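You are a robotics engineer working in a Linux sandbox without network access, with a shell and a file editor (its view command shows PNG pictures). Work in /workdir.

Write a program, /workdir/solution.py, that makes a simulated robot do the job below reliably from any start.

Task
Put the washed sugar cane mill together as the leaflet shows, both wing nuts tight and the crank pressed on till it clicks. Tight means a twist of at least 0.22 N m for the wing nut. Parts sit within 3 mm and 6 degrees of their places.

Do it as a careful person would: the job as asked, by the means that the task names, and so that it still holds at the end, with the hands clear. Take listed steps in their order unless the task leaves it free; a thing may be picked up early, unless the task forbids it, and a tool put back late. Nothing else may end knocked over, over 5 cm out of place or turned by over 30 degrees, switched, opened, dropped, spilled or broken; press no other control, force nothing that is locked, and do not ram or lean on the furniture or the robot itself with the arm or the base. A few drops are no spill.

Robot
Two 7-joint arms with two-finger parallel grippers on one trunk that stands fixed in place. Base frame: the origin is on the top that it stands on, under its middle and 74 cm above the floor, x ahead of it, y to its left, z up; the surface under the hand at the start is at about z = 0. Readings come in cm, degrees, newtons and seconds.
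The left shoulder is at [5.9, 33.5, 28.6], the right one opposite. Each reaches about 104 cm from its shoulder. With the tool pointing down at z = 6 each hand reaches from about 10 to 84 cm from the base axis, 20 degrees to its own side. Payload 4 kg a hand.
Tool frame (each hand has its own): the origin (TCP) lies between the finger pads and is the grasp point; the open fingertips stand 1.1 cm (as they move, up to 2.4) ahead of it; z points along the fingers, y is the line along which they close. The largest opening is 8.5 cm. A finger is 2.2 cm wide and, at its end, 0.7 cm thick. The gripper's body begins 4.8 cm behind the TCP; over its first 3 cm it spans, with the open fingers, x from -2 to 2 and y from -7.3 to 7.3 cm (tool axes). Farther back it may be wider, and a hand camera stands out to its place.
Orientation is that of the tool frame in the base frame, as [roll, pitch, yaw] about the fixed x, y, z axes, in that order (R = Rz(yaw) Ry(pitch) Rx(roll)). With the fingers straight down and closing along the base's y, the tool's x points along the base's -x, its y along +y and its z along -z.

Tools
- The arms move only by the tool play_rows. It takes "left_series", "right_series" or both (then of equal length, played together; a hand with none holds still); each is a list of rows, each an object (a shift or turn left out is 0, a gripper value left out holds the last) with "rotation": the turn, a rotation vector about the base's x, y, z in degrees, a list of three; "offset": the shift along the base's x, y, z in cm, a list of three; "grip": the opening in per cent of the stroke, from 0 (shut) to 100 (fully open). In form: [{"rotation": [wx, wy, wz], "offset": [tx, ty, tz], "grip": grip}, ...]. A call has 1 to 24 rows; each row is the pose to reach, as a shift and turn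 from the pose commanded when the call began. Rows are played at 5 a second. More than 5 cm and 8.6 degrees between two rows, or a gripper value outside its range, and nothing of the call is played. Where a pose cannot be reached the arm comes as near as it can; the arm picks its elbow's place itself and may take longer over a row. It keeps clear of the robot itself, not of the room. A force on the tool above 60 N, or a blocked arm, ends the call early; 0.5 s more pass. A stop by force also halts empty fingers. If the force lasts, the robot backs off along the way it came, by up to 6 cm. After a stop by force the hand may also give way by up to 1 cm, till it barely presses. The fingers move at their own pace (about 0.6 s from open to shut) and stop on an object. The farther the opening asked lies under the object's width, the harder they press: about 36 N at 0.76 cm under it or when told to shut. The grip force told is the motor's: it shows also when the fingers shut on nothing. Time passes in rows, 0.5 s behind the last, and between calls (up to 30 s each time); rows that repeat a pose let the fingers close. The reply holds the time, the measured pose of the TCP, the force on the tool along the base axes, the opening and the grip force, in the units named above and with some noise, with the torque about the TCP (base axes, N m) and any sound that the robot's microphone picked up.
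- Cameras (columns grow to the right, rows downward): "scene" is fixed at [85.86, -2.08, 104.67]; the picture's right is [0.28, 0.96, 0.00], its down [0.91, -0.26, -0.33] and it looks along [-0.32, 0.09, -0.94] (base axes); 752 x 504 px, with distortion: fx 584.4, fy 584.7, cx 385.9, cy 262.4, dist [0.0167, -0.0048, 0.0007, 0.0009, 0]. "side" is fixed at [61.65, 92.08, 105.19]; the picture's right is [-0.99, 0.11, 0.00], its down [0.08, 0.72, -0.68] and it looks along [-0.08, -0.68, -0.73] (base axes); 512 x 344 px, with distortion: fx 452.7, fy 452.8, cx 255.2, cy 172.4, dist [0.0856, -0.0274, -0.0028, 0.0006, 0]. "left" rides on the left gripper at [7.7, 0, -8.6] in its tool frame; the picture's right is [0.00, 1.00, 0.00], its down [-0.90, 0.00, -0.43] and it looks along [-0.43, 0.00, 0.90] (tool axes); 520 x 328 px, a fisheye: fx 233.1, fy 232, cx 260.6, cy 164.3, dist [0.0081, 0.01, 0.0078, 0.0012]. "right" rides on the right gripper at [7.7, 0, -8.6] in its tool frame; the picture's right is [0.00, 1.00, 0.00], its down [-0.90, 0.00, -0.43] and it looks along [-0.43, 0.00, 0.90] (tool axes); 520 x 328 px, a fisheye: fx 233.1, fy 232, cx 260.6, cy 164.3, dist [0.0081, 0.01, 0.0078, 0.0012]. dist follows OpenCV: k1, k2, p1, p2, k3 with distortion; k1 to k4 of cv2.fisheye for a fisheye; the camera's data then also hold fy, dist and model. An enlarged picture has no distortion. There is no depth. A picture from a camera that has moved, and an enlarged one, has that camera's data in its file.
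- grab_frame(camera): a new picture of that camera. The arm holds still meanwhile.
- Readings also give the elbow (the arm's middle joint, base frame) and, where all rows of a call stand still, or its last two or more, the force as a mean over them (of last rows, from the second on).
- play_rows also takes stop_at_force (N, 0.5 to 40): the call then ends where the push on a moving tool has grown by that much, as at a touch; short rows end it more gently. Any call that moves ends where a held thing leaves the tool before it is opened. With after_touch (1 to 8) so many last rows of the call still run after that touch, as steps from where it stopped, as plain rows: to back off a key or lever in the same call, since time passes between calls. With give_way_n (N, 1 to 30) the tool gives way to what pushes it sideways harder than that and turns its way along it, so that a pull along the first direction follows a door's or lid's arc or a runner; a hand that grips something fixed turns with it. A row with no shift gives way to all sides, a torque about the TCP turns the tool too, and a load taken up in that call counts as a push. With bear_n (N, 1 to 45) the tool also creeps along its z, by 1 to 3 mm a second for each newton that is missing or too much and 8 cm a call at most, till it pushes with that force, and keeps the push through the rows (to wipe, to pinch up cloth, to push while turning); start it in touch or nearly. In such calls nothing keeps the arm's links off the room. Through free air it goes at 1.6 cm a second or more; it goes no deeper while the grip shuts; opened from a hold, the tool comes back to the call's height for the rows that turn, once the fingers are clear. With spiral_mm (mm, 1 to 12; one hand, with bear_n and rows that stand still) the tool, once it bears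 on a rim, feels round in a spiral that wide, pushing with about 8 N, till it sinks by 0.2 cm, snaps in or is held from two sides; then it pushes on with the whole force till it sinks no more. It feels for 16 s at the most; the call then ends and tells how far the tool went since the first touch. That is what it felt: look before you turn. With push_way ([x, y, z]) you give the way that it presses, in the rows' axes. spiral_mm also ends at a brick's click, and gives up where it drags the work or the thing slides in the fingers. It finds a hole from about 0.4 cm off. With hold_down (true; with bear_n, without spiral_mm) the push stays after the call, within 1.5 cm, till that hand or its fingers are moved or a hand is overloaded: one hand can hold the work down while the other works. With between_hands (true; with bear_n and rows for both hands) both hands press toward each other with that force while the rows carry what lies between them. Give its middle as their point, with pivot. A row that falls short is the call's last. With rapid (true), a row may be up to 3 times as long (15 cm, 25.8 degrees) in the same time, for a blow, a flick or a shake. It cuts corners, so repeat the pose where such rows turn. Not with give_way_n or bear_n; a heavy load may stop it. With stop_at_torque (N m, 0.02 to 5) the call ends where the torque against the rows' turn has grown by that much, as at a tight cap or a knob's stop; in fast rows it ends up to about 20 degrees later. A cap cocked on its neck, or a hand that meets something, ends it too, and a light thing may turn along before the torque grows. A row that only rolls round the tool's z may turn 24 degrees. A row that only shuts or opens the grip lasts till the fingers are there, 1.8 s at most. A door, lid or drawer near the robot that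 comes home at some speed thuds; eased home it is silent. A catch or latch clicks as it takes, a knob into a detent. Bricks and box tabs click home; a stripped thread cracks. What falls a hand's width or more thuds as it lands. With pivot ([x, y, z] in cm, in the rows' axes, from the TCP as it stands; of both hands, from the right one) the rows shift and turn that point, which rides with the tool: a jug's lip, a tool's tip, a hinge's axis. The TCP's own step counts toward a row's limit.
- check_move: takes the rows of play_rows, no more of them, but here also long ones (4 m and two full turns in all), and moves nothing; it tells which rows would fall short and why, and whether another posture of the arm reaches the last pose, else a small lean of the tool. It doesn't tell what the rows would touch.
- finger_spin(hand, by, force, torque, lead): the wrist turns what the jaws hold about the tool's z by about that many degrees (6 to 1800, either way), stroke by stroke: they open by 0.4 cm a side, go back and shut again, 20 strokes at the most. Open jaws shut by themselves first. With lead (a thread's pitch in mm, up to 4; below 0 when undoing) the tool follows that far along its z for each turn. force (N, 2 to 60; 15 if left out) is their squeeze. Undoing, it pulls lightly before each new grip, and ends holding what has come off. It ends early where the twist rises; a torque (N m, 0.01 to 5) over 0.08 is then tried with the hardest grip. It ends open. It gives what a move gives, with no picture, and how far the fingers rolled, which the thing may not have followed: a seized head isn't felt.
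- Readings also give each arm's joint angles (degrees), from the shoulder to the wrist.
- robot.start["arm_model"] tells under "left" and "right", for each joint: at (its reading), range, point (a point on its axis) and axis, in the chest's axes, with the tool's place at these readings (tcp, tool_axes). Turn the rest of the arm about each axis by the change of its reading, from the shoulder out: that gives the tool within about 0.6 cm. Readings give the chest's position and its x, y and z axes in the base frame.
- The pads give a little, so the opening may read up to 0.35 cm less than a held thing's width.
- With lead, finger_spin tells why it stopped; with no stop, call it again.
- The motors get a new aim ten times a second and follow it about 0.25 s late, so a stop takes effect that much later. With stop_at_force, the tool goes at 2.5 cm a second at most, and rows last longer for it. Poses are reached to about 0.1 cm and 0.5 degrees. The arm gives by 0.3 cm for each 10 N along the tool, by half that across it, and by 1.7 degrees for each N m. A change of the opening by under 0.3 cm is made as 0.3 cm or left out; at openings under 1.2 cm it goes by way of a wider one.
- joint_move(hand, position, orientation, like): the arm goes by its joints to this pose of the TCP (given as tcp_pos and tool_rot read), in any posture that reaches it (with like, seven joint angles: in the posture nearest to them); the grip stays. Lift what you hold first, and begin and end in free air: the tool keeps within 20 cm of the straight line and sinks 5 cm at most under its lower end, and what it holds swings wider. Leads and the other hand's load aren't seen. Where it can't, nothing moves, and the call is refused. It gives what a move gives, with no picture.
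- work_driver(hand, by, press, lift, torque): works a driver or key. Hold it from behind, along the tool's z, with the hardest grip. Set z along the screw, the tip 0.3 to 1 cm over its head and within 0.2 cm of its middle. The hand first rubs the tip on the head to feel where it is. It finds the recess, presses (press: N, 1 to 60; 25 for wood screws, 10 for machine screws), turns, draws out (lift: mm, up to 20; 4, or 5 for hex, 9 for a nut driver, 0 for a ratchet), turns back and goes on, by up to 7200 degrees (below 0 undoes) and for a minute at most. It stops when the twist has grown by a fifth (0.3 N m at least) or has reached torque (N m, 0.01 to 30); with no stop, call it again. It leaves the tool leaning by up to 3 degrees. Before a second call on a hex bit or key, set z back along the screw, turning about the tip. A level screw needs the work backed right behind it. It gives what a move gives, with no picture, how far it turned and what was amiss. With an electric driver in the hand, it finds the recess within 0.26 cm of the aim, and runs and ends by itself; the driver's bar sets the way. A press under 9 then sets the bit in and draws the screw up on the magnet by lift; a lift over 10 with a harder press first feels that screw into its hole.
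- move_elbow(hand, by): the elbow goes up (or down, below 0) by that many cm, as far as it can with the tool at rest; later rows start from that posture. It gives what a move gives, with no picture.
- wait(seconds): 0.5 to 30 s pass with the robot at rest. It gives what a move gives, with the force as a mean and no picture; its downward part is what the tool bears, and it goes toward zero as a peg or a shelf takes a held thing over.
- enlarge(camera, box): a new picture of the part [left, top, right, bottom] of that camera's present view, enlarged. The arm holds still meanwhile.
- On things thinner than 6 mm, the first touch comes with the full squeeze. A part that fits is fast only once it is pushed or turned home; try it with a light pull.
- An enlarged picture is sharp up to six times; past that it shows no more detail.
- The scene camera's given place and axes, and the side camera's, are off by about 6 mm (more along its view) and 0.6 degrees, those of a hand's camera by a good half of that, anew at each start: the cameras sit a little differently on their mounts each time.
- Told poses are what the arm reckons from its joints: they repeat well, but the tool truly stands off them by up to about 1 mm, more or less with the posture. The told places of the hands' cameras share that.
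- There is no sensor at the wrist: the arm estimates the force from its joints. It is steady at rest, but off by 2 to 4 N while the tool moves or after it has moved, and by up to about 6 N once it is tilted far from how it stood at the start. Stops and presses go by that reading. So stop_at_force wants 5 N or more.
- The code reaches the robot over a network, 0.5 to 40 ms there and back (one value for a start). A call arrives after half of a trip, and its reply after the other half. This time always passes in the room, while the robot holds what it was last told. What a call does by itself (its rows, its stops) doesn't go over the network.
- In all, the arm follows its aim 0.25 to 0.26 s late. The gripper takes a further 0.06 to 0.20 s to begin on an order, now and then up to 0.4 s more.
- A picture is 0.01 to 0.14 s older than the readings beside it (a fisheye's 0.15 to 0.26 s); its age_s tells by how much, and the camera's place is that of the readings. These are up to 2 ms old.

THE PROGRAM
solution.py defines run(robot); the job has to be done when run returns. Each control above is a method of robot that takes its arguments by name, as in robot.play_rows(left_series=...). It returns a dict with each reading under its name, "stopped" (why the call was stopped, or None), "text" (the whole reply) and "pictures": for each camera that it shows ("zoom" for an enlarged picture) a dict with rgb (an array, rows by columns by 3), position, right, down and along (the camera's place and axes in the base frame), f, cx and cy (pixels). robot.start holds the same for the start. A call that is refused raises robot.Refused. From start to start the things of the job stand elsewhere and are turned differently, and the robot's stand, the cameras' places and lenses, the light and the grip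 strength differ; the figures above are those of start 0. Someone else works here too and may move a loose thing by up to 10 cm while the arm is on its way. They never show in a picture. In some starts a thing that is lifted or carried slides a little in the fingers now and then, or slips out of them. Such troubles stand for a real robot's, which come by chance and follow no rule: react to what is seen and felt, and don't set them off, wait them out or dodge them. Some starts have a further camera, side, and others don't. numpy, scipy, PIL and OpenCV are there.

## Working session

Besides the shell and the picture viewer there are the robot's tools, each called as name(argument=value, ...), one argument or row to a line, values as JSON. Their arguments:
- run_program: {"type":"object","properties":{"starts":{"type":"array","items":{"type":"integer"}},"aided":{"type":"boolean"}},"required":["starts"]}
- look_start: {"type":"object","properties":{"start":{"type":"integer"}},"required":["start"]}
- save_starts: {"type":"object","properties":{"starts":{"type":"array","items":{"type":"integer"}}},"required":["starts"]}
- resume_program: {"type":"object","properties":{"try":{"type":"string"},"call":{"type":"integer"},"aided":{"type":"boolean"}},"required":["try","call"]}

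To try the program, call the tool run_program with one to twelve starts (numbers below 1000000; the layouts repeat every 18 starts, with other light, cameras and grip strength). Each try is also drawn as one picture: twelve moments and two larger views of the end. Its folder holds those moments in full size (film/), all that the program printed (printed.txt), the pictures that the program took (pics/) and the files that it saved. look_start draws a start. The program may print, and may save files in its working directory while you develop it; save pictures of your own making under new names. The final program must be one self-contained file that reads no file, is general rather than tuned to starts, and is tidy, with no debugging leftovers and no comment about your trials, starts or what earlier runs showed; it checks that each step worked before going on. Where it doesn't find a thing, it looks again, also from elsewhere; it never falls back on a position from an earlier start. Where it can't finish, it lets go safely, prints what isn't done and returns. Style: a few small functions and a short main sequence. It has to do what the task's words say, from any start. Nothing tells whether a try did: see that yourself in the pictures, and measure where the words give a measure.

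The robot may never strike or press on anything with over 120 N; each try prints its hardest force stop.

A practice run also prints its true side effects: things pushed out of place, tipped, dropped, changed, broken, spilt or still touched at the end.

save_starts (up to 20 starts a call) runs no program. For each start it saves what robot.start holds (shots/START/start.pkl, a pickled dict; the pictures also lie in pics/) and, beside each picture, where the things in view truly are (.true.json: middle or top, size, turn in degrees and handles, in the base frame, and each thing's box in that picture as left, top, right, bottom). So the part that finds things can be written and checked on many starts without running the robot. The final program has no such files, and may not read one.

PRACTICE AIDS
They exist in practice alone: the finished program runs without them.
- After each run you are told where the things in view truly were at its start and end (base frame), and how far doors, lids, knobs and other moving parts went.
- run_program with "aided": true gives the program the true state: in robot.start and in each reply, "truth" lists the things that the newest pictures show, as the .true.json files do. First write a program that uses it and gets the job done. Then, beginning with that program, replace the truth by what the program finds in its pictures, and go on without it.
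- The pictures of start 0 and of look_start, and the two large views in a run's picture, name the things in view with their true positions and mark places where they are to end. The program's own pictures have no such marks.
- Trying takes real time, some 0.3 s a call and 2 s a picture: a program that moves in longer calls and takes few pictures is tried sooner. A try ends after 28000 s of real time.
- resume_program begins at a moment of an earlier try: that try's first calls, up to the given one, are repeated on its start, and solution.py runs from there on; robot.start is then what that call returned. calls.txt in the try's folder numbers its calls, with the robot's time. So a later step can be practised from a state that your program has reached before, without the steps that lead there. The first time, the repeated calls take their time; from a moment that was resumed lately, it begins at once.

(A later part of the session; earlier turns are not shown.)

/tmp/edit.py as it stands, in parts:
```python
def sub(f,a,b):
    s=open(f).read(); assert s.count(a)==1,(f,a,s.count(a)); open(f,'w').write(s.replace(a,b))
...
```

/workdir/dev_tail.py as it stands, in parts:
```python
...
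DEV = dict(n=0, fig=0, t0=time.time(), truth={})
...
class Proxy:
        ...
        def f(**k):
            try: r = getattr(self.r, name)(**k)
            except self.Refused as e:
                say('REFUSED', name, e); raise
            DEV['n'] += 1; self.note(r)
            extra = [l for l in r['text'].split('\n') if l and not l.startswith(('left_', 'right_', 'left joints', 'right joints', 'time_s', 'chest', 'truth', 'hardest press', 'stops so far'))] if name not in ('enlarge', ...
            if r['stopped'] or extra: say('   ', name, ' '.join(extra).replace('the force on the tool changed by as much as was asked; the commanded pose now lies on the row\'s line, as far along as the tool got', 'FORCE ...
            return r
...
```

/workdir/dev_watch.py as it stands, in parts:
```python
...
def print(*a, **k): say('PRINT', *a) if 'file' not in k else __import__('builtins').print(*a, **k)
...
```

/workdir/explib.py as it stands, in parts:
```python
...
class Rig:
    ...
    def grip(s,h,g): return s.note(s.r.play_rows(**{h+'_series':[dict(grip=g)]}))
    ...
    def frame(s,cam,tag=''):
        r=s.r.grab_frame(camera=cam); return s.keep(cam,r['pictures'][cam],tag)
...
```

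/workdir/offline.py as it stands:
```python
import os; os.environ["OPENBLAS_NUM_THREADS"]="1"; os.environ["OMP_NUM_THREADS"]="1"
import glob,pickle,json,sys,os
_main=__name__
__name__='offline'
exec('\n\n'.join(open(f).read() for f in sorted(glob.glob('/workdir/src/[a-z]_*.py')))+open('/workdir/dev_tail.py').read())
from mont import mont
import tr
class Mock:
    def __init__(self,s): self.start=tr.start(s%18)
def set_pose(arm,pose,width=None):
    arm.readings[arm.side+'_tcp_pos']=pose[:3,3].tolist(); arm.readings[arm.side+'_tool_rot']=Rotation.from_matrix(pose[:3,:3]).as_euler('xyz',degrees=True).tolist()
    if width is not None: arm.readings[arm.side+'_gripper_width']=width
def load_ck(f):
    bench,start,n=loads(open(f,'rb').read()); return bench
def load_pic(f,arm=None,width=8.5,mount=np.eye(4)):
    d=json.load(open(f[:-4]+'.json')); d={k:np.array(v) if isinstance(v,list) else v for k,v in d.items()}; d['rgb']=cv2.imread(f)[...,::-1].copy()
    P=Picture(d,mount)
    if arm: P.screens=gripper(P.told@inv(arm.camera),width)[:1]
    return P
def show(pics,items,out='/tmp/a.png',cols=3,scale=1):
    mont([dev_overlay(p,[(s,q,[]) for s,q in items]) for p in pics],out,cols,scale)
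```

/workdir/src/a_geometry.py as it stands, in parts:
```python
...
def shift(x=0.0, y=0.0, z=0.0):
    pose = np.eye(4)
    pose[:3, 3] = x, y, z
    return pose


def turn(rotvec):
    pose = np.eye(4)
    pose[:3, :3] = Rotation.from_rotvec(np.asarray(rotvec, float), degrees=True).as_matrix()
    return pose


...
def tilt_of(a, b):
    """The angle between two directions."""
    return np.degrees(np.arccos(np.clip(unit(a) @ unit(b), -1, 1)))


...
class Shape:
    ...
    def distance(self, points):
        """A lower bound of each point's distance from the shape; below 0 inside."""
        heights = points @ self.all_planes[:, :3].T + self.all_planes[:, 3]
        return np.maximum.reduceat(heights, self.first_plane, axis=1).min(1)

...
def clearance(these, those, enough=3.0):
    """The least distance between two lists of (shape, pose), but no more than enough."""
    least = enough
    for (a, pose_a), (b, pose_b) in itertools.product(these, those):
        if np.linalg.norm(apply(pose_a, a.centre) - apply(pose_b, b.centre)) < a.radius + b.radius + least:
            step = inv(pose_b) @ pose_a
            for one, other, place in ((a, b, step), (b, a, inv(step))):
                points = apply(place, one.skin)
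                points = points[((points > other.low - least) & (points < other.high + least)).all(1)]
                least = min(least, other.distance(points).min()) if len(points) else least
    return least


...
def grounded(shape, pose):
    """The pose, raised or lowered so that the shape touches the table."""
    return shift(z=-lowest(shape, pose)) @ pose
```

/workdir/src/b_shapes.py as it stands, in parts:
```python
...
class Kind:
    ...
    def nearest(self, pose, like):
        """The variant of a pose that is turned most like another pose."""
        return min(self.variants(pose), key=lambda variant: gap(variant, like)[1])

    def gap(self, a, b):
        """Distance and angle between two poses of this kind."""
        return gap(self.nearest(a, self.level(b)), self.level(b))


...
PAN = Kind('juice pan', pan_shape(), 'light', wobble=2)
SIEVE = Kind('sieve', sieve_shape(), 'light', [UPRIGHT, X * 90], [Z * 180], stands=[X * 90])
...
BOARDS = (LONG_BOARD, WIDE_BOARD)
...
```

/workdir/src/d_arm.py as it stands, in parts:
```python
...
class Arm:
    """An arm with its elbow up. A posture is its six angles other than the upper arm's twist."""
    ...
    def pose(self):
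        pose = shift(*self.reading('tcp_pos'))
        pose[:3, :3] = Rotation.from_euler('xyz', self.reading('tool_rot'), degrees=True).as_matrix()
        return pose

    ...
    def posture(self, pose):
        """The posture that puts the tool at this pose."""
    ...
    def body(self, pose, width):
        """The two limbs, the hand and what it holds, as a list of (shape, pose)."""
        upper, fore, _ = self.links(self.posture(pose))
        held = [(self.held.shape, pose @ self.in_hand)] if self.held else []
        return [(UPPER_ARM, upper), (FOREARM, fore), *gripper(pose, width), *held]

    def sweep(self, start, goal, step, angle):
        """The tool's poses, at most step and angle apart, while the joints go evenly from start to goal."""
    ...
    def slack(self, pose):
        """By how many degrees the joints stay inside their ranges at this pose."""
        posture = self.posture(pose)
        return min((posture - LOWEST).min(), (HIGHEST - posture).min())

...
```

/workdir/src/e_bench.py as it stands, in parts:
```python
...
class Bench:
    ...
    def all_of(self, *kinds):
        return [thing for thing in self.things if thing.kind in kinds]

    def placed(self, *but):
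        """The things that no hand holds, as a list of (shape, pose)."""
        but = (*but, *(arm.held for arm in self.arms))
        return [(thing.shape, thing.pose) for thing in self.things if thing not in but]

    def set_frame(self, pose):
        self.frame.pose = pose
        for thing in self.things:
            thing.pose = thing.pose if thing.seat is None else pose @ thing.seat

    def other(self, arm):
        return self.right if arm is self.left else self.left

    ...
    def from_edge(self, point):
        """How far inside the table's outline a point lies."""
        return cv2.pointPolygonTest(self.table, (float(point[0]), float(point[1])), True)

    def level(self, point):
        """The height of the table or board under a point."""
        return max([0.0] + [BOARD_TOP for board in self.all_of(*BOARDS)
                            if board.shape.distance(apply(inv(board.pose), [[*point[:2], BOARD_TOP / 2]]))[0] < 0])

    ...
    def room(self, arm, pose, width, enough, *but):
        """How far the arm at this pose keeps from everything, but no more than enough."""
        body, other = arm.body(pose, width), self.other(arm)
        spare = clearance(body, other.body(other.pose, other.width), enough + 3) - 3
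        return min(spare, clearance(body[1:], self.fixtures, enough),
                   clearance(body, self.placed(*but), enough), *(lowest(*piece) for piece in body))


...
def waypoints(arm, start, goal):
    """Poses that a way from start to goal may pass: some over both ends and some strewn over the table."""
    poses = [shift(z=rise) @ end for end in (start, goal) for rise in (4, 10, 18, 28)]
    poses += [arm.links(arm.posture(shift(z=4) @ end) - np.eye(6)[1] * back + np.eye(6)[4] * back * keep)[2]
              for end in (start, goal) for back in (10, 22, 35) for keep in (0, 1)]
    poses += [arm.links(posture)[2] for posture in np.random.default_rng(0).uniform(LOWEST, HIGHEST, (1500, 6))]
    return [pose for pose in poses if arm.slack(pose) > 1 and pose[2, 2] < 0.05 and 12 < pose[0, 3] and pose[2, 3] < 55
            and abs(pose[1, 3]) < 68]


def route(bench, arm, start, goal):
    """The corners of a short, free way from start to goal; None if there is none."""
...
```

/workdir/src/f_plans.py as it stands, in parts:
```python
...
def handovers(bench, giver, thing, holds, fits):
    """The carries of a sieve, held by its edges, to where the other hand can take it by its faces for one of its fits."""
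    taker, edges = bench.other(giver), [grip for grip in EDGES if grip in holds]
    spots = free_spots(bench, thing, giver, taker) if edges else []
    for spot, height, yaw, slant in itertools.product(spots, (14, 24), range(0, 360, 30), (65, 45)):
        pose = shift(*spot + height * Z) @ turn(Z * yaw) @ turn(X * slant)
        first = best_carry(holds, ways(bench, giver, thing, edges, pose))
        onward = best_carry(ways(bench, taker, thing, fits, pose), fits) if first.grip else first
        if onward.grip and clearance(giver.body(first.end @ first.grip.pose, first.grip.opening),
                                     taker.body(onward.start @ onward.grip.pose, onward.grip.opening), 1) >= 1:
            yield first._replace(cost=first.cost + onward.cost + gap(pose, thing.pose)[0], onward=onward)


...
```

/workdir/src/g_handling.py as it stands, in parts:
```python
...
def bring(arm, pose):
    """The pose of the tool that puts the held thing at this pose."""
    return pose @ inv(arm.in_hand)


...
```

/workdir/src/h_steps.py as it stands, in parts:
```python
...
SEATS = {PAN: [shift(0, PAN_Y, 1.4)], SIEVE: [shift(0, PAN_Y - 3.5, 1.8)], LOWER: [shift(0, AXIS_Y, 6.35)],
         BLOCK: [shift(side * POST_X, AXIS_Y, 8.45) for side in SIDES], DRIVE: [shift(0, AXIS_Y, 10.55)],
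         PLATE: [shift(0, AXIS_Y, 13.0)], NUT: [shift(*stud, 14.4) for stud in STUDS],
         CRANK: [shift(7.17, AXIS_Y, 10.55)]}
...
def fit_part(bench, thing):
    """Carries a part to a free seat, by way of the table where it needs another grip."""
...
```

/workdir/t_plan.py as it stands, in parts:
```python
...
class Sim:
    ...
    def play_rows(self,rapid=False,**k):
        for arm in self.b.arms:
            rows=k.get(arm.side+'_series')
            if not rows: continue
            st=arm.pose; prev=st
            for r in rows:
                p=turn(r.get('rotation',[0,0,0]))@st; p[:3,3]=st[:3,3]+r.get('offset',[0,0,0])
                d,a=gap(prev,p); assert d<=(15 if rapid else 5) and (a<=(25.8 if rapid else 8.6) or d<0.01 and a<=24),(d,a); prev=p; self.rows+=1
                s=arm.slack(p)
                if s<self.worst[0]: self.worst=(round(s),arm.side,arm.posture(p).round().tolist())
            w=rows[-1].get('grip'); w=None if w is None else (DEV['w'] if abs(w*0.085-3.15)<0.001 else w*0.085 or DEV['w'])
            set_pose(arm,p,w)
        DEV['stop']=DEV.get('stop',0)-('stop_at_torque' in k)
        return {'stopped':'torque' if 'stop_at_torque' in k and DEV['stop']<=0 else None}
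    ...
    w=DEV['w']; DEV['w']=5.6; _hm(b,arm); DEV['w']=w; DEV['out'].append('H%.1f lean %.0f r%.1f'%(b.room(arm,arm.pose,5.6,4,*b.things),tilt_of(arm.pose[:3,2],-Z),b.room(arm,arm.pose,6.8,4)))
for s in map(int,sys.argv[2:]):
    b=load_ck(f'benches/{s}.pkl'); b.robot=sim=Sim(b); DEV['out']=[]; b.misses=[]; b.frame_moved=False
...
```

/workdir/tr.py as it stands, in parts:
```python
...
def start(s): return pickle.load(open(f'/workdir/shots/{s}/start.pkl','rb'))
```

```bash
cd /workdir; python3 - <<'E'
s=open('t_plan.py').read()
head=s[:s.index("for s in map(int,sys.argv[2:])")]
head=head.replace("w=None if w is None else (DEV['w'] if abs(w*0.085-3.15)<0.001 else w*0.085 or DEV['w'])","w=None if w is None else w*0.085")
head+='''
_sw=Arm.set_width
def _set(self,w):
    g=sys._getframe(1).f_locals.get('grip')
    _sw(self, g.width if g is not None and w==g.shut else w)
Arm.set_width=_set
'''
open('t_sim.py','w').write(head)
open('t_plan.py','w').write("exec(open('/workdir/t_sim.py').read())\n"+s[s.index("for s in map(int,sys.argv[2:])"):])
open('t_hand.py','w').write('''exec(open('/workdir/t_sim.py').read())
_ho=hand_over
def hand_over(b,g,pose,c):
    DEV['out'].append(f"HO at {pose[:3,3].round()} slant {tilt_of(pose[:3,2],Z):.0f} leans {tilt_of(bring(g,pose)[:3,2],-Z):.0f} {tilt_of((c.start@c.grip.pose)[:3,2],-Z):.0f}")
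    return _ho(b,g,pose,c)
for s in map(int,sys.argv[2:]):
  rng=np.random.default_rng(s)
  for k in range(3):
    b=load_ck(f'benches/{s}.pkl'); b.robot=sim=Sim(b); DEV['out']=[]; b.misses=[]; b.frame_moved=False
    for a in b.arms: a.robot=sim; a.heard=''
    for board in b.all_of(*BOARDS): board.pose = board.kind.nearest(board.pose, b.frame.pose)
    b.all_of(PAN)[0].seat=SEATS[PAN][0]; b.set_frame(b.frame.pose)
    t=b.all_of(SIEVE)[0]; home=t.middle
    for _ in range(500):
        p=home+(b.frame.middle-home)*rng.uniform(0,1)*(k>0)+rng.normal(0,4,3); p[2]=b.level(p)
        t.pose=shift(*p)@turn(Z*rng.uniform(0,360))@SIEVE.rests[1]@(turn(Z*180) if rng.random()<.5 else np.eye(4))
        t.pose=shift(z=p[2])@grounded(t.shape,t.pose)
        if np.ptp([b.level(q) for q in t.corners])==0 and clearance([(t.shape,shift(z=0.1)@t.pose)],b.placed(t),1)>0.05 and b.from_edge(p)>4: break
    t0=time.time()
    try: fit_part(b,t)
    except Trouble as e: DEV['out'].append(f'!!! {e}')
    print(s,k,p.round(),' '.join(DEV['out']),'rows',sim.rows,'slack',sim.worst[0],f'{time.time()-t0:.0f}s',flush=True)
''')
E
(timeout 500 python3 t_hand.py SIEVE 0 2 3 4 5 6 7 8 > /tmp/h1.txt 2>&1 &  timeout 500 python3 t_hand.py SIEVE 9 10 11 12 13 14 15 16 17 > /tmp/h2.txt 2>&1; wait); cat /tmp/h1.txt /tmp/h2.txt | cut -c1-200
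```

```text
0 0 [ 67. -19.   1.] r11(127) HO at [62.  2. 14.] slant 45 leans 45 45 rows 116 slack 9 4s
0 1 [57. -7.  0.] r11(141) HO at [62.  3. 14.] slant 45 leans 45 45 rows 136 slack 16 4s
0 2 [ 64. -16.   1.] r10(139) HO at [62.  2. 14.] slant 65 leans 25 65 rows 111 slack 16 4s
2 0 [ 63. -16.   1.] r11(135 3s) HO at [ 43. -20.  24.] slant 45 leans 45 45 rows 113 slack 16 5s
2 1 [63.  0.  0.] l10(139 3s) HO at [ 43. -20.  14.] slant 65 leans 25 65 rows 170 slack 6 5s
2 2 [ 61. -15.   1.] rP4.2@52,-47d33(287 6s) r11(144 3s) HO at [ 42. -20.  24.] slant 45 leans 45 45 rows 165 slack 16 11s
3 0 [ 66. -19.   1.] r11(177) HO at [46. 15. 14.] slant 65 leans 25 65 rows 131 slack 9 4s
3 1 [60. -3.  0.] r10(148) HO at [46. 15. 14.] slant 65 leans 25 65 rows 117 slack 16 4s
3 2 [59. -4.  0.] rP4.2@51,-53d52(290 5s) r11(149) HO at [ 42. -20.  24.] slant 45 leans 45 45 rows 193 slack 16 10s
4 0 [ 54. -30.   1.] r10(174 3s) HO at [36. -4. 24.] slant 65 leans 25 65 rows 113 slack 9 5s
4 1 [ 46. -25.   1.] rP4.2@52,-35d14(300 6s) r10(153 3s) HO at [36. -4. 24.] slant 65 leans 25 65 !!! the left arm has no free way rows 97 slack 9 27s
4 2 [ 67. -30.   0.] r10(149 3s) HO at [46.  8. 14.] slant 65 leans 25 65 rows 136 slack 9 5s
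5 0 [ 66. -13.   0.] r10(138 3s) HO at [ 44. -25.  25.] slant 65 leans 25 65 rows 123 slack 10 5s
5 1 [60. -6.  0.] r10(157 3s) HO at [35. -5. 24.] slant 65 leans 25 65 rows 141 slack 10 5s
5 2 [ 50. -24.   1.] r11(131 3s) HO at [ 44. -25.  15.] slant 45 leans 45 45 rows 115 slack 10 5s
6 0 [ 74. -24.   1.] r11(151 3s) HO at [ 41. -22.  24.] slant 45 leans 45 45 rows 111 slack 12 5s
6 1 [ 60. -14.   1.] r11(136 3s) HO at [ 41. -22.  24.] slant 45 leans 45 45 !!! the left arm has no free way rows 64 slack 16 25s
6 2 [ 59. -17.   1.] !!! no hand has a grip for the sieve rows 5 slack 16 1s
7 0 [ 58. -38.   1.] r11(152 3s) HO at [ 38. -14.  24.] slant 45 leans 45 45 rows 120 slack 10 4s
7 1 [ 51. -16.   0.] r11(153) HO at [54.  8. 14.] slant 45 leans 45 45 !!! the left arm has no free way rows 51 slack 10 19s
7 2 [ 49. -15.   0.] r11(158 3s) HO at [54.  8. 14.] slant 45 leans 45 45 !!! the left arm has no free way rows 59 slack 10 20s
8 0 [ 44. -13.   1.] rP4.2@30,6d22(320 4s) l10(157) HO at [32.  5. 24.] slant 65 leans 25 65 !!! the right arm has no free way rows 107 slack 7 27s
8 1 [ 47. -12.   1.] r11(163) HO at [ 46. -11.  15.] slant 45 leans 45 45 rows 136 slack 7 4s
8 2 [58. -2.  0.] r10(172) HO at [ 46. -11.  15.] slant 45 leans 45 45 rows 123 slack 7 3s
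9 0 [ 79. -11.   0.] !!! no hand has a grip for the sieve rows 7 slack 17 1s
9 1 [60. -6.  0.] r11(135 3s) HO at [48. 16. 14.] slant 65 leans 25 65 rows 121 slack 17 4s
9 2 [36.  2.  0.] !!! no hand has a grip for the sieve rows 29 slack 17 2s
10 0 [ 64. -16.   1.] rP5.1@52,-49d32(435) r11(160 3s) HO at [ 36. -14.  24.] slant 45 leans 45 45 !!! the left arm has no free way rows 94 slack 16 27s
10 1 [ 62. -16.   1.] rP4.2@53,-45d31(328 4s) r11(158 3s) HO at [ 36. -14.  24.] slant 45 leans 45 45 !!! the left arm has no free way rows 114 slack 16 28s
10 2 [ 62. -15.   1.] r11(146) HO at [40.  6. 24.] slant 45 leans 45 45 rows 121 slack 16 4s
11 0 [ 64. -16.   1.] r11(154) HO at [ 42. -20.  24.] slant 45 leans 45 45 !!! the left arm has no free way rows 42 slack 16 23s
11 1 [ 51. -12.   0.] !!! no hand has a grip for the sieve rows 9 slack 16 2s
11 2 [59. -5.  0.] rP5.0@47,-15d14(478 5s) r11(186) HO at [ 42. -20.  24.] slant 45 leans 45 45 !!! the left arm has no free way rows 116 slack 15 29s
12 0 [ 68. -18.   1.] r10(142 3s) HO at [ 42. -16.  24.] slant 65 leans 25 65 rows 110 slack 10 5s
12 1 [67. -1.  0.] r11(147 3s) HO at [ 42. -16.  24.] slant 45 leans 45 45 !!! the left arm has no free way rows 59 slack 16 24s
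12 2 [64.  1.  0.] l10(176 3s) HO at [36.  4. 24.] slant 65 leans 25 65 rows 147 slack 6 5s
13 0 [ 60. -15.   1.] rP6.3@66,-28d13(529) r11(137 3s) HO at [ 42. -20.  24.] slant 45 leans 45 45 rows 157 slack 15 8s
13 1 [59. -1.  0.] r11(136 3s) HO at [ 42. -20.  24.] slant 45 leans 45 45 rows 121 slack 15 4s
13 2 [62.  0.  0.] lP4.2@27,-7d33(290 8s) r10(167) HO at [29. -6. 24.] slant 65 leans 25 65 rows 246 slack 4 14s
14 0 [ 50. -28.   1.] rP4.2@36,11d43(304 6s) r10(125) HO at [43. 14. 14.] slant 65 leans 25 65 rows 296 slack 8 15s
14 1 [59. -8.  0.] r10(127) HO at [60. 12. 14.] slant 65 leans 25 65 !!! the left arm has no free way rows 41 slack 25 11s
14 2 [ 52. -11.   0.] r10(132) HO at [60. 11. 14.] slant 65 leans 25 65 !!! the left arm has no free way rows 61 slack 25 10s
15 0 [70. -5.  0.] r11(157) HO at [ 43. -18.  24.] slant 45 leans 45 45 rows 118 slack 10 4s
15 1 [ 58. -17.   1.] rP4.2@48,-55d38(293 4s) r11(152) HO at [ 42. -18.  24.] slant 45 leans 45 45 !!! the left arm has no free way rows 104 slack 11 28s
15 2 [68. -1.  0.] r11(153) HO at [ 42. -18.  24.] slant 45 leans 45 45 !!! the left arm has no free way rows 49 slack 11 22s
16 0 [ 59. -25.   1.] r10(146 3s) HO at [36. -4. 24.] slant 65 leans 25 65 rows 119 slack 10 4s
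16 1 [60. -7.  0.] r10(159) HO at [53. 19. 14.] slant 65 leans 25 65 !!! the left arm has no free way rows 39 slack 10 16s
16 2 [ 52. -19.   1.] !!! no hand has a grip for the sieve rows 5 slack 10 2s
17 0 [ 64. -17.   1.] rP4.2@53,-47d31(291 5s) r11(157) HO at [ 38. -14.  24.] slant 45 leans 45 45 !!! the left arm has no free way rows 121 slack 16 29s
17 1 [61. -6.  0.] r10(145) HO at [ 38. -14.  24.] slant 65 leans 25 65 !!! the left arm has no free way rows 48 slack 16 21s
17 2 [ 61. -15.   1.] rP4.2@50,-50d36(287 5s) r10(159 3s) HO at [ 38. -14.  24.] slant 65 leans 25 65 !!! the left arm has no free way rows 99 slack 16 27s
```

```bash
cd /workdir; cat /tmp/edit.py; python3 - <<'E'
exec(open('/tmp/edit.py').read())
sub('src/e_bench.py',"""    poses = [shift(z=rise) @ end for end in (start, goal) for rise in (4, 10, 18, 28)]
""","""    poses = [shift(z=rise) @ end for end in (start, goal) for rise in (4, 10, 18, 28)]
    poses += [end @ shift(z=-back) for end in (start, goal) for back in (8, 18)]
""")
E
sed -i 's/DEV\[.out.\].append(f"HO at/tk=b.other(g); A=g.body(bring(g,pose),7.4); B=tk.body(c.start@c.grip.pose,1.5); DEV["out"].append(str([round(clearance(A[i:j],B[k:l],9),1) for i,j in ((0,2),(2,4)) for k,l in ((0,2),(2,4))])); &/' t_hand.py
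(timeout 500 python3 t_hand.py SIEVE 4 6 7 8 10 > /tmp/h1.txt 2>&1 &  timeout 500 python3 t_hand.py SIEVE 11 12 14 15 16 17 > /tmp/h2.txt 2>&1; wait); cat /tmp/h1.txt /tmp/h2.txt | sed 's/np.float64//g' | cut -c1-200
```

```text
def sub(f,a,b):
    s=open(f).read(); assert s.count(a)==1,(f,a,s.count(a)); open(f,'w').write(s.replace(a,b))
def between_(f,a,b,new):
    s=open(f).read(); i=s.index(a); j=s.index(b,i); open(f,'w').write(s[:i]+new+s[j:])
4 0 [ 54. -30.   1.] r10(174 3s) [9, 9, 9, (2.6)] HO at [36. -4. 24.] slant 65 leans 25 65 rows 113 slack 9 5s
4 1 [ 46. -25.   1.] rP4.2@52,-35d14(300 6s) r10(153 3s) [9, 9, 9, (2.6)] HO at [36. -4. 24.] slant 65 leans 25 65 !!! the left arm has no free way rows 96 slack 9 26s
4 2 [ 67. -30.   0.] r10(149) [9, 9, 9, (2.6)] HO at [46.  8. 14.] slant 65 leans 25 65 rows 134 slack 9 5s
6 0 [ 74. -24.   1.] r11(151 3s) [9, 9, 9, (2.6)] HO at [ 41. -22.  24.] slant 45 leans 45 45 rows 111 slack 12 4s
6 1 [ 60. -14.   1.] r11(136 3s) [9, 9, 9, (2.6)] HO at [ 41. -22.  24.] slant 45 leans 45 45 !!! the left arm has no free way rows 64 slack 16 23s
6 2 [ 59. -17.   1.] !!! no hand has a grip for the sieve rows 5 slack 16 1s
7 0 [ 58. -38.   1.] r11(152 3s) [9, 9, 9, (2.6)] HO at [ 38. -14.  24.] slant 45 leans 45 45 rows 120 slack 10 4s
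7 1 [ 51. -16.   0.] r11(153) [9, 9, 9, (2.6)] HO at [54.  8. 14.] slant 45 leans 45 45 !!! the left arm has no free way rows 51 slack 10 18s
7 2 [ 49. -15.   0.] r11(158 3s) [9, 9, 9, (2.6)] HO at [54.  8. 14.] slant 45 leans 45 45 !!! the left arm has no free way rows 59 slack 10 19s
8 0 [ 44. -13.   1.] rP4.2@30,6d22(320 4s) l10(157) [9, 9, 9, (2.6)] HO at [32.  5. 24.] slant 65 leans 25 65 !!! the right arm has no free way rows 107 slack 7 24s
8 1 [ 47. -12.   1.] r11(163) [9, 9, 9, (2.6)] HO at [ 46. -11.  15.] slant 45 leans 45 45 rows 136 slack 7 4s
8 2 [58. -2.  0.] r10(172) [9, 9, 9, (2.6)] HO at [ 46. -11.  15.] slant 45 leans 45 45 rows 123 slack 7 3s
10 0 [ 64. -16.   1.] rP5.1@52,-49d32(435) r11(160) [9, 9, 9, (2.6)] HO at [ 36. -14.  24.] slant 45 leans 45 45 !!! the left arm has no free way rows 94 slack 16 25s
10 1 [ 62. -16.   1.] rP4.2@53,-45d31(328 4s) r11(158) [9, 9, 9, (2.6)] HO at [ 36. -14.  24.] slant 45 leans 45 45 !!! the left arm has no free way rows 113 slack 16 28s
10 2 [ 62. -15.   1.] r11(146) [9, 9, 9, (2.6)] HO at [40.  6. 24.] slant 45 leans 45 45 rows 121 slack 16 4s
11 0 [ 64. -16.   1.] r11(154) [9, 9, 9, (2.6)] HO at [ 42. -20.  24.] slant 45 leans 45 45 !!! the left arm has no free way rows 42 slack 16 23s
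11 1 [ 51. -12.   0.] !!! no hand has a grip for the sieve rows 9 slack 16 2s
11 2 [59. -5.  0.] rP5.0@47,-15d14(478 5s) r11(186) [9, 9, 9, (2.6)] HO at [ 42. -20.  24.] slant 45 leans 45 45 !!! the left arm has no free way rows 116 slack 15 28s
12 0 [ 68. -18.   1.] r10(142 3s) [9, 9, 9, (2.6)] HO at [ 42. -16.  24.] slant 65 leans 25 65 rows 110 slack 10 4s
12 1 [67. -1.  0.] r11(147) [9, 9, 9, (2.6)] HO at [ 42. -16.  24.] slant 45 leans 45 45 !!! the left arm has no free way rows 59 slack 16 23s
12 2 [64.  1.  0.] l10(176) [9, 9, 9, (2.6)] HO at [36.  4. 24.] slant 65 leans 25 65 rows 147 slack 6 4s
14 0 [ 50. -28.   1.] rP4.2@36,11d43(304 5s) r10(125) [9, 9, 9, (2.6)] HO at [43. 14. 14.] slant 65 leans 25 65 rows 296 slack 8 16s
14 1 [59. -8.  0.] r10(127) [9, 9, 9, (2.6)] HO at [60. 12. 14.] slant 65 leans 25 65 !!! the left arm has no free way rows 41 slack 25 10s
14 2 [ 52. -11.   0.] r10(132) [9, 9, 9, (2.6)] HO at [60. 11. 14.] slant 65 leans 25 65 !!! the left arm has no free way rows 61 slack 25 10s
15 0 [70. -5.  0.] r11(157) [9, 9, 9, (2.6)] HO at [ 43. -18.  24.] slant 45 leans 45 45 rows 117 slack 10 4s
15 1 [ 58. -17.   1.] rP4.2@48,-55d38(293 4s) r11(152) [9, 9, 9, (2.6)] HO at [ 42. -18.  24.] slant 45 leans 45 45 !!! the left arm has no free way rows 102 slack 11 27s
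15 2 [68. -1.  0.] r11(153) [9, 9, 9, (2.6)] HO at [ 42. -18.  24.] slant 45 leans 45 45 !!! the left arm has no free way rows 49 slack 11 23s
16 0 [ 59. -25.   1.] r10(146 3s) [9, 9, 9, (2.6)] HO at [36. -4. 24.] slant 65 leans 25 65 rows 119 slack 10 4s
16 1 [60. -7.  0.] r10(159) [9, 9, 9, (2.6)] HO at [53. 19. 14.] slant 65 leans 25 65 !!! the left arm has no free way rows 39 slack 10 16s
16 2 [ 52. -19.   1.] !!! no hand has a grip for the sieve rows 5 slack 10 1s
17 0 [ 64. -17.   1.] rP4.2@53,-47d31(291 4s) r11(157) [9, 9, 9, (2.6)] HO at [ 38. -14.  24.] slant 45 leans 45 45 !!! the left arm has no free way rows 119 slack 16 27s
17 1 [61. -6.  0.] r10(145) [9, 9, 9, (2.6)] HO at [ 38. -14.  24.] slant 65 leans 25 65 !!! the left arm has no free way rows 48 slack 16 20s
17 2 [ 61. -15.   1.] rP4.2@50,-50d36(287 5s) r10(159) [9, 9, 9, (2.6)] HO at [ 38. -14.  24.] slant 65 leans 25 65 !!! the left arm has no free way rows 98 slack 16 25s
```

```bash
cd /workdir; cat > /tmp/dbg.py <<'E'
s=open('/workdir/t_hand.py').read()
s=s.replace("except Trouble as e: DEV['out'].append(f'!!! {e}')","""except Trouble as e:
        import traceback; tb=e.__traceback__; fr=[]
        while tb: fr.append(tb.tb_frame); tb=tb.tb_next
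        print([f.f_code.co_name for f in fr]); L=fr[-1].f_locals
        if 'goal' in L:
            a=L['arm']; print(a.side,a.posture(a.pose).round(),a.posture(L['goal']).round(),a.slack(L['goal']),b.room(a,a.pose,a.width,3),b.room(a,L['goal'],a.width,3),a.width, a.held)""").replace('range(3)','range(2)')
exec(s)
E
timeout 500 python3 /tmp/dbg.py SIEVE 7 14 | cut -c1-250
```

```text
7 0 [ 58. -38.   1.] r11(152 3s) [9, 9, 9, np.float64(2.6)] HO at [ 38. -14.  24.] slant 45 leans 45 45 rows 120 slack 10 5s
['<module>', 'fit_part', 'hand_over', 'hand_over', 'travel']
left [61.  2. 91.  0. 87.  1.] [  5.  35.  95. -50.  66.  33.] 44.883729983740125 3 0.08745843677284526 1.5 None
7 1 [ 51. -16.   0.] r11(153) [9, 9, 9, np.float64(2.6)] HO at [54.  8. 14.] slant 45 leans 45 45 rows 51 slack 10 19s
14 0 [ 50. -28.   1.] rP4.2@36,11d43(304 6s) r10(125) [9, 9, 9, np.float64(2.6)] HO at [43. 14. 14.] slant 65 leans 25 65 rows 296 slack 8 16s
['<module>', 'fit_part', 'hand_over', 'hand_over', 'travel']
left [61.  2. 91.  0. 87.  1.] [ 16.  54.  81. -61.  83.  47.] 29.112397680764033 2.4914861705614015 0.08745843677284793 1.5 None
14 1 [59. -8.  0.] r10(127) [9, 9, 9, np.float64(2.6)] HO at [60. 12. 14.] slant 65 leans 25 65 rows 41 slack 25 10s
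```

```bash
cd /workdir; python3 - <<'E'
exec(open('/tmp/edit.py').read())
sub('src/f_plans.py',"""        if onward.grip and clearance(giver.body(first.end @ first.grip.pose, first.grip.opening),
                                     taker.body(onward.start @ onward.grip.pose, onward.grip.opening), 1) >= 1:
""","""        if onward.grip and all(clearance(giver.body(first.end @ first.grip.pose, first.grip.opening),
                                         taker.body(onward.start @ onward.grip.pose @ shift(z=-back), 2), 6) >= 2 + back / 5
                               for back in range(0, 21, 5)):
""")
sub('src/e_bench.py',"""    poses += [end @ shift(z=-back) for end in (start, goal) for back in (8, 18)]
""","""    poses += [end @ shift(z=-15) for end in (start, goal)]
""")
E
sed -i 's/tk=b.other(g); A=.*(2,4))\]));//' t_hand.py; sed -i 's/^     DEV/    DEV/' t_hand.py
(timeout 560 python3 t_hand.py SIEVE 0 2 3 4 5 6 7 8 > /tmp/h1.txt 2>&1 &  timeout 560 python3 t_hand.py SIEVE 9 10 11 12 13 14 15 16 17 > /tmp/h2.txt 2>&1; wait); cat /tmp/h1.txt /tmp/h2.txt | wc -l;  cat /tmp/h1.txt /tmp/h2.txt | grep '!!!\|Error' | cut -c1-200; head -5 /tmp/h1.txt
```

```text
51
4 1 [ 46. -25.   1.] rP4.2@52,-35d14(300 6s) r10(153 3s) HO at [36. -4. 24.] slant 65 leans 25 65 !!! the left arm has no free way rows 97 slack 9 25s
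6 1 [ 60. -14.   1.] r11(136 3s) HO at [ 41. -22.  24.] slant 45 leans 45 45 !!! the left arm has no free way rows 64 slack 16 23s
6 2 [ 59. -17.   1.] !!! no hand has a grip for the sieve rows 5 slack 16 1s
7 1 [ 51. -16.   0.] r11(153) HO at [54.  8. 14.] slant 45 leans 45 45 !!! the left arm has no free way rows 51 slack 10 18s
7 2 [ 49. -15.   0.] r11(158 3s) HO at [54.  8. 14.] slant 45 leans 45 45 !!! the left arm has no free way rows 59 slack 10 19s
8 0 [ 44. -13.   1.] rP4.2@30,6d22(320 4s) l10(157) HO at [32.  5. 24.] slant 65 leans 25 65 !!! the right arm has no free way rows 107 slack 7 25s
9 0 [ 79. -11.   0.] !!! no hand has a grip for the sieve rows 7 slack 17 1s
9 2 [36.  2.  0.] !!! no hand has a grip for the sieve rows 29 slack 17 2s
10 0 [ 64. -16.   1.] rP5.1@52,-49d32(435) r11(160) HO at [ 36. -14.  24.] slant 45 leans 45 45 !!! the left arm has no free way rows 94 slack 16 26s
10 1 [ 62. -16.   1.] rP4.2@53,-45d31(328 4s) r11(158) HO at [ 36. -14.  24.] slant 45 leans 45 45 !!! the left arm has no free way rows 114 slack 16 27s
11 0 [ 64. -16.   1.] r11(154) HO at [ 42. -20.  24.] slant 45 leans 45 45 !!! the left arm has no free way rows 42 slack 16 22s
11 1 [ 51. -12.   0.] !!! no hand has a grip for the sieve rows 9 slack 16 2s
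11 2 [59. -5.  0.] rP5.0@47,-15d14(478 4s) r11(186) HO at [ 42. -20.  24.] slant 45 leans 45 45 !!! the left arm has no free way rows 116 slack 15 28s
12 1 [67. -1.  0.] r11(147 3s) HO at [ 42. -16.  24.] slant 45 leans 45 45 !!! the left arm has no free way rows 59 slack 16 22s
14 1 [59. -8.  0.] r10(127) HO at [60. 12. 14.] slant 65 leans 25 65 !!! the left arm has no free way rows 41 slack 25 11s
14 2 [ 52. -11.   0.] r10(132) HO at [60. 11. 14.] slant 65 leans 25 65 !!! the left arm has no free way rows 61 slack 25 11s
15 1 [ 58. -17.   1.] rP4.2@48,-55d38(293 4s) r11(152 3s) HO at [ 42. -18.  24.] slant 45 leans 45 45 !!! the left arm has no free way rows 104 slack 11 28s
15 2 [68. -1.  0.] r11(153) HO at [ 42. -18.  24.] slant 45 leans 45 45 !!! the left arm has no free way rows 49 slack 11 22s
16 1 [60. -7.  0.] r10(159) HO at [53. 19. 14.] slant 65 leans 25 65 !!! the left arm has no free way rows 39 slack 10 15s
16 2 [ 52. -19.   1.] !!! no hand has a grip for the sieve rows 5 slack 10 1s
17 0 [ 64. -17.   1.] rP4.2@53,-47d31(291 4s) r11(157) HO at [ 38. -14.  24.] slant 45 leans 45 45 !!! the left arm has no free way rows 121 slack 16 26s
17 1 [61. -6.  0.] r10(145) HO at [ 38. -14.  24.] slant 65 leans 25 65 !!! the left arm has no free way rows 48 slack 16 19s
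17 2 [ 61. -15.   1.] rP4.2@50,-50d36(287 4s) r10(159) HO at [ 38. -14.  24.] slant 65 leans 25 65 !!! the left arm has no free way rows 99 slack 16 24s
0 0 [ 67. -19.   1.] r11(127) HO at [62.  2. 14.] slant 45 leans 45 45 rows 116 slack 9 4s
0 1 [57. -7.  0.] r11(141) HO at [62.  3. 14.] slant 45 leans 45 45 rows 136 slack 16 4s
0 2 [ 64. -16.   1.] r10(139) HO at [62.  2. 14.] slant 65 leans 25 65 rows 111 slack 16 4s
2 0 [ 63. -16.   1.] r11(135 3s) HO at [ 43. -20.  24.] slant 45 leans 45 45 rows 113 slack 16 4s
2 1 [63.  0.  0.] l10(139) HO at [ 43. -20.  14.] slant 65 leans 25 65 rows 170 slack 6 5s
```

```bash
cd /workdir; cat >> /tmp/dbg.py <<'E'
E
python3 - <<'E'
s=open('/tmp/dbg.py').read()
s=s.replace("a.width, a.held)","a.width, a.held); o=b.other(a); print([[round(float(clearance([x],[y],20)),1) for y in o.body(o.pose,o.width)[2:]] for k in (0,-5,-10,-15) for x in a.body(L['goal']@shift(z=k),a.width)[2:]]); print([round(float(b.room(a,p,a.width,5)),1) for p in a.sweep(L['goal'],L['goal']@shift(z=-15),2,8)], [round(float(b.room(a,p,a.width,5)),1) for p in a.sweep(L['goal']@shift(z=-15),a.pose,4,8)])")
open('/tmp/dbg.py','w').write(s)
E
timeout 500 python3 /tmp/dbg.py SIEVE 7 | cut -c1-350
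```

```text
7 0 [ 58. -38.   1.] r11(152) HO at [ 38. -14.  24.] slant 45 leans 45 45 rows 120 slack 10 4s
['<module>', 'fit_part', 'hand_over', 'hand_over', 'travel']
left [61.  2. 91.  0. 87.  1.] [  5.  35.  95. -50.  66.  33.] 44.883729983740125 3 0.08745843677284526 1.5 None
[[3.4, 5.1, 3.1], [13.5, 10.0, 13.2], [8.4, 6.9, 8.1], [18.5, 15.0, 18.2], [13.4, 9.9, 13.1], [20.0, 20.0, 20.0], [18.4, 14.9, 18.1], [20.0, 20.0, 20.0]]
[1.9, 3.7, 3.7, 4.3, 5.0, 5.0, 5.0, 5.0] [5.0, 5.0, 5.0, 5.0, 5.0, 5.0, 5.0, 5.0, 5.0, 5.0, 5.0, 5.0, 5.0]
7 1 [ 51. -16.   0.] r11(153) HO at [54.  8. 14.] slant 45 leans 45 45 rows 51 slack 10 16s
```

```bash
cd /workdir; python3 - <<'E'
s=open('/tmp/dbg.py').read()
s=s.replace("o=b.other(a);","o=b.other(a); import inspect as I; src=open('/workdir/src/e_bench.py').read(); src=src[src.index('def route'):src.index('def travel')].replace('        if blocked is None','        if _<6: print(path,blocked)'+chr(10)+'        if blocked is None').replace('                return False','                if a<40 and b<40: print(a,b,round(margin,2),round(bench.room(arm, pose, arm.width, max(margin, 0) + 0.1),2),round(gap(pose,goal)[0],1))'+chr(10)+'                return False'); exec(src); route(b,a,a.pose,L['goal']);")
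open('/tmp/dbg.py','w').write(s)
E
timeout 500 python3 /tmp/dbg.py SIEVE 7 | cut -c1-150 | head -50
```

```text
7 0 [ 58. -38.   1.] r11(152) HO at [ 38. -14.  24.] slant 45 leans 45 45 rows 120 slack 10 4s
['<module>', 'fit_part', 'hand_over', 'hand_over', 'travel']
left [61.  2. 91.  0. 87.  1.] [  5.  35.  95. -50.  66.  33.] 44.883729983740125 3 0.08745843677284526 1.5 None
0 1 -0.31 -1.9 0.0
[0, np.int32(1)] (0, np.int32(1))
4 1 -0.31 -1.9 0.0
[0, np.int32(4), np.int32(1)] (np.int32(4), np.int32(1))
8 1 -0.31 -1.9 0.0
[0, np.int32(8), np.int32(1)] (np.int32(8), np.int32(1))
5 1 -0.31 -1.9 0.0
[0, np.int32(5), np.int32(1)] (np.int32(5), np.int32(1))
2 1 -0.31 -1.9 0.0
[0, np.int32(2), np.int32(1)] (np.int32(2), np.int32(1))
12 1 -0.31 -1.9 0.0
[0, np.int32(12), np.int32(1)] (np.int32(12), np.int32(1))
13 1 0.34 0.19 5.5
6 1 -0.31 -1.9 0.0
25 1 -0.31 -1.9 0.0
14 1 -0.31 -1.9 0.0
9 1 -0.31 -1.9 0.0
15 1 0.39 0.22 5.9
3 1 -0.31 -1.9 0.0
10 1 -0.31 -1.9 0.0
16 1 -0.31 -1.9 0.0
7 1 -0.31 -1.9 0.0
33 1 -0.31 -1.9 0.0
17 1 0.4 0.19 5.9
0 34 1.76 1.36 17.2
11 1 -0.31 -1.9 0.0
0 28 2.5 1.76 58.0
2 34 1.76 1.36 17.2
25 34 1.76 1.36 17.2
39 1 -0.31 -1.9 0.0
38 1 -0.31 -1.9 0.0
8 34 1.76 1.36 17.2
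2 28 2.5 1.76 58.0
9 34 1.76 1.36 17.2
3 34 1.76 1.36 17.2
35 1 -0.31 -1.9 0.0
10 34 1.76 1.36 17.2
4 34 1.76 1.36 17.2
5 34 1.76 1.36 17.2
13 34 1.76 1.36 17.2
12 34 1.76 1.36 17.2
9 28 2.5 1.76 58.0
6 34 1.76 1.36 17.2
3 28 2.5 1.76 58.0
10 28 2.5 1.76 58.0
14 34 1.76 1.36 17.2
15 34 1.76 1.36 17.2
```

```bash
cd /workdir; python3 - <<'E'
s=open('/tmp/dbg.py').read()
s=s.replace("route(b,a,a.pose,L['goal']);","G=L['goal']; P=a.sweep(a.pose,G,2,8)[-1]; print(gap(G,P),[[round(float(b.room(a,q,a.width,e)),2) for e in (0.1,0.5,1.5,3)] for q in (G,P)]); print([[round(float(clearance([x],[y],3.1)),1) for y in o.body(o.pose,o.width)] for x in a.body(P,a.width)]); print(G.round(3));")
open('/tmp/dbg.py','w').write(s)
E
timeout 500 python3 /tmp/dbg.py SIEVE 7 | cut -c1-250 | head -50
```

```text
7 0 [ 58. -38.   1.] r11(152) HO at [ 38. -14.  24.] slant 45 leans 45 45 rows 120 slack 10 4s
['<module>', 'fit_part', 'hand_over', 'hand_over', 'travel']
left [61.  2. 91.  0. 87.  1.] [  5.  35.  95. -50.  66.  33.] 44.883729983740125 3 0.08745843677284526 1.5 None
(np.float64(3.0513162461257586e-14), np.float64(3.7831369022161003e-14)) [[0.09, 0.09, 0.09, 0.09], [-1.9, -1.9, -1.9, -1.9]]
[[3.1, 3.1, 3.1, 3.1, 3.1], [3.1, 3.1, 3.1, 3.1, 3.1], [3.1, 3.1, 3.1, 3.1, 1.1], [3.1, 3.1, 3.1, 3.1, 3.1]]
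[[ 1.    -0.     0.    54.   ]
 [ 0.    -0.707 -0.707 15.313]
 [ 0.     0.707 -0.707 20.954]
 [ 0.     0.     0.     1.   ]]
[[3.4, 5.1, 3.1], [13.5, 10.0, 13.2], [8.4, 6.9, 8.1], [18.5, 15.0, 18.2], [13.4, 9.9, 13.1], [20.0, 20.0, 20.0], [18.4, 14.9, 18.1], [20.0, 20.0, 20.0]]
[1.9, 3.7, 3.7, 4.3, 5.0, 5.0, 5.0, 5.0] [5.0, 5.0, 5.0, 5.0, 5.0, 5.0, 5.0, 5.0, 5.0, 5.0, 5.0, 5.0, 5.0]
7 1 [ 51. -16.   0.] r11(153) HO at [54.  8. 14.] slant 45 leans 45 45 rows 51 slack 10 15s
```

```bash
cd /workdir; python3 - <<'E'
exec(open('/tmp/edit.py').read())
sub('src/a_geometry.py',"""                points = points[((points > other.low - least) & (points < other.high + least)).all(1)]
                least = min(least, other.distance(points).min()) if len(points) else least
""","""                beyond = np.maximum(other.low - points, points - other.high).max(1)
                near = beyond < least
                least = np.maximum(other.distance(points[near]), beyond[near]).min(initial=least)
""")
E
(timeout 560 python3 t_hand.py SIEVE 0 2 3 4 5 6 7 8 > /tmp/h1.txt 2>&1 &  timeout 560 python3 t_hand.py SIEVE 9 10 11 12 13 14 15 16 17 > /tmp/h2.txt 2>&1; wait); cat /tmp/h1.txt /tmp/h2.txt | wc -l;  cat /tmp/h1.txt /tmp/h2.txt | grep '!!!\|Error' | cut -c1-200; head -3 /tmp/h1.txt
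```

```text
51
6 2 [ 59. -17.   1.] !!! no hand has a grip for the sieve rows 5 slack 16 1s
9 0 [ 79. -11.   0.] !!! no hand has a grip for the sieve rows 7 slack 17 1s
9 2 [36.  2.  0.] !!! no hand has a grip for the sieve rows 29 slack 17 2s
11 1 [ 51. -12.   0.] !!! no hand has a grip for the sieve rows 9 slack 16 1s
14 1 [59. -8.  0.] r10(127) HO at [60. 12. 14.] slant 65 leans 25 65 !!! the left arm has no free way rows 41 slack 25 9s
14 2 [ 52. -11.   0.] r10(132) HO at [60. 11. 14.] slant 65 leans 25 65 !!! the left arm has no free way rows 61 slack 25 9s
16 2 [ 52. -19.   1.] !!! no hand has a grip for the sieve rows 5 slack 10 1s
0 0 [ 67. -19.   1.] r11(127) HO at [62.  2. 14.] slant 45 leans 45 45 rows 116 slack 9 4s
0 1 [57. -7.  0.] r11(141) HO at [62.  3. 14.] slant 45 leans 45 45 rows 136 slack 16 4s
0 2 [ 64. -16.   1.] r10(139) HO at [62.  2. 14.] slant 65 leans 25 65 rows 111 slack 16 4s
```

```bash
cd /workdir; python3 - <<'E'
s=open('/tmp/dbg.py').read()
s=s.replace("G=L['goal']; P=","route(b,a,a.pose,L['goal']); G=L['goal']; P=")
open('/tmp/dbg.py','w').write(s)
E
timeout 500 python3 /tmp/dbg.py SIEVE 14 | cut -c1-250 > /tmp/o.txt; head -20 /tmp/o.txt; tail -9 /tmp/o.txt
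```

```text
14 0 [ 50. -28.   1.] rP4.2@36,11d43(300 6s) r10(125) HO at [43. 14. 14.] slant 65 leans 25 65 rows 296 slack 8 14s
['<module>', 'fit_part', 'hand_over', 'hand_over', 'travel']
left [61.  2. 91.  0. 87.  1.] [ 16.  54.  81. -61.  83.  47.] 29.112397680764033 2.4914861705614015 0.08745843677284793 1.5 None
0 1 2.42 2.41 47.8
[0, np.int32(1)] (0, np.int32(1))
0 4 2.43 2.42 47.6
[0, np.int32(4), np.int32(1)] (0, np.int32(4))
0 5 2.44 2.43 47.5
[0, np.int32(5), np.int32(1)] (0, np.int32(5))
0 12 2.43 2.43 47.6
[0, np.int32(12), np.int32(1)] (0, np.int32(12))
2 1 2.5 2.44 47.6
[0, np.int32(2), np.int32(1)] (np.int32(2), np.int32(1))
0 13 2.45 2.42 47.0
[0, np.int32(13), np.int32(1)] (0, np.int32(13))
0 6 2.46 2.42 47.6
2 4 2.5 2.43 47.4
0 14 2.44 2.4 47.8
0 8 2.45 2.38 48.1
2 5 2.5 2.41 47.4
(np.float64(8.881784197001252e-15), np.float64(1.5771899545066914e-14)) [[0.09, 0.09, 0.09, 0.09], [0.09, 0.09, 0.09, 0.09]]
[[3.1, 3.1, 3.1, 3.1, 3.1], [3.1, 3.1, 3.1, 3.1, 3.1], [3.1, 3.1, 3.1, 3.1, 3.1], [3.1, 3.1, 3.1, 3.1, 3.1]]
[[ 1.    -0.     0.    60.   ]
 [ 0.    -0.423 -0.906 20.28 ]
 [ 0.     0.906 -0.423 18.205]
 [ 0.     0.     0.     1.   ]]
[[3.4, 4.5, 3.1], [13.5, 7.5, 13.2], [8.4, 6.9, 8.1], [18.5, 10.4, 18.2], [13.4, 8.0, 13.1], [20.0, 15.4, 20.0], [18.4, 10.3, 18.1], [20.0, 20.0, 20.0]]
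[1.9, 2.3, 2.2, 2.1, 2.1, 2.0, 2.0, 1.9] [1.8, 1.9, 2.2, 2.4, 2.5, 2.4, 2.2, 2.2, 2.4, 2.4, 2.3, 2.4, 2.5, 2.5]
14 1 [59. -8.  0.] r10(127) HO at [60. 12. 14.] slant 65 leans 25 65 rows 41 slack 25 15s
```

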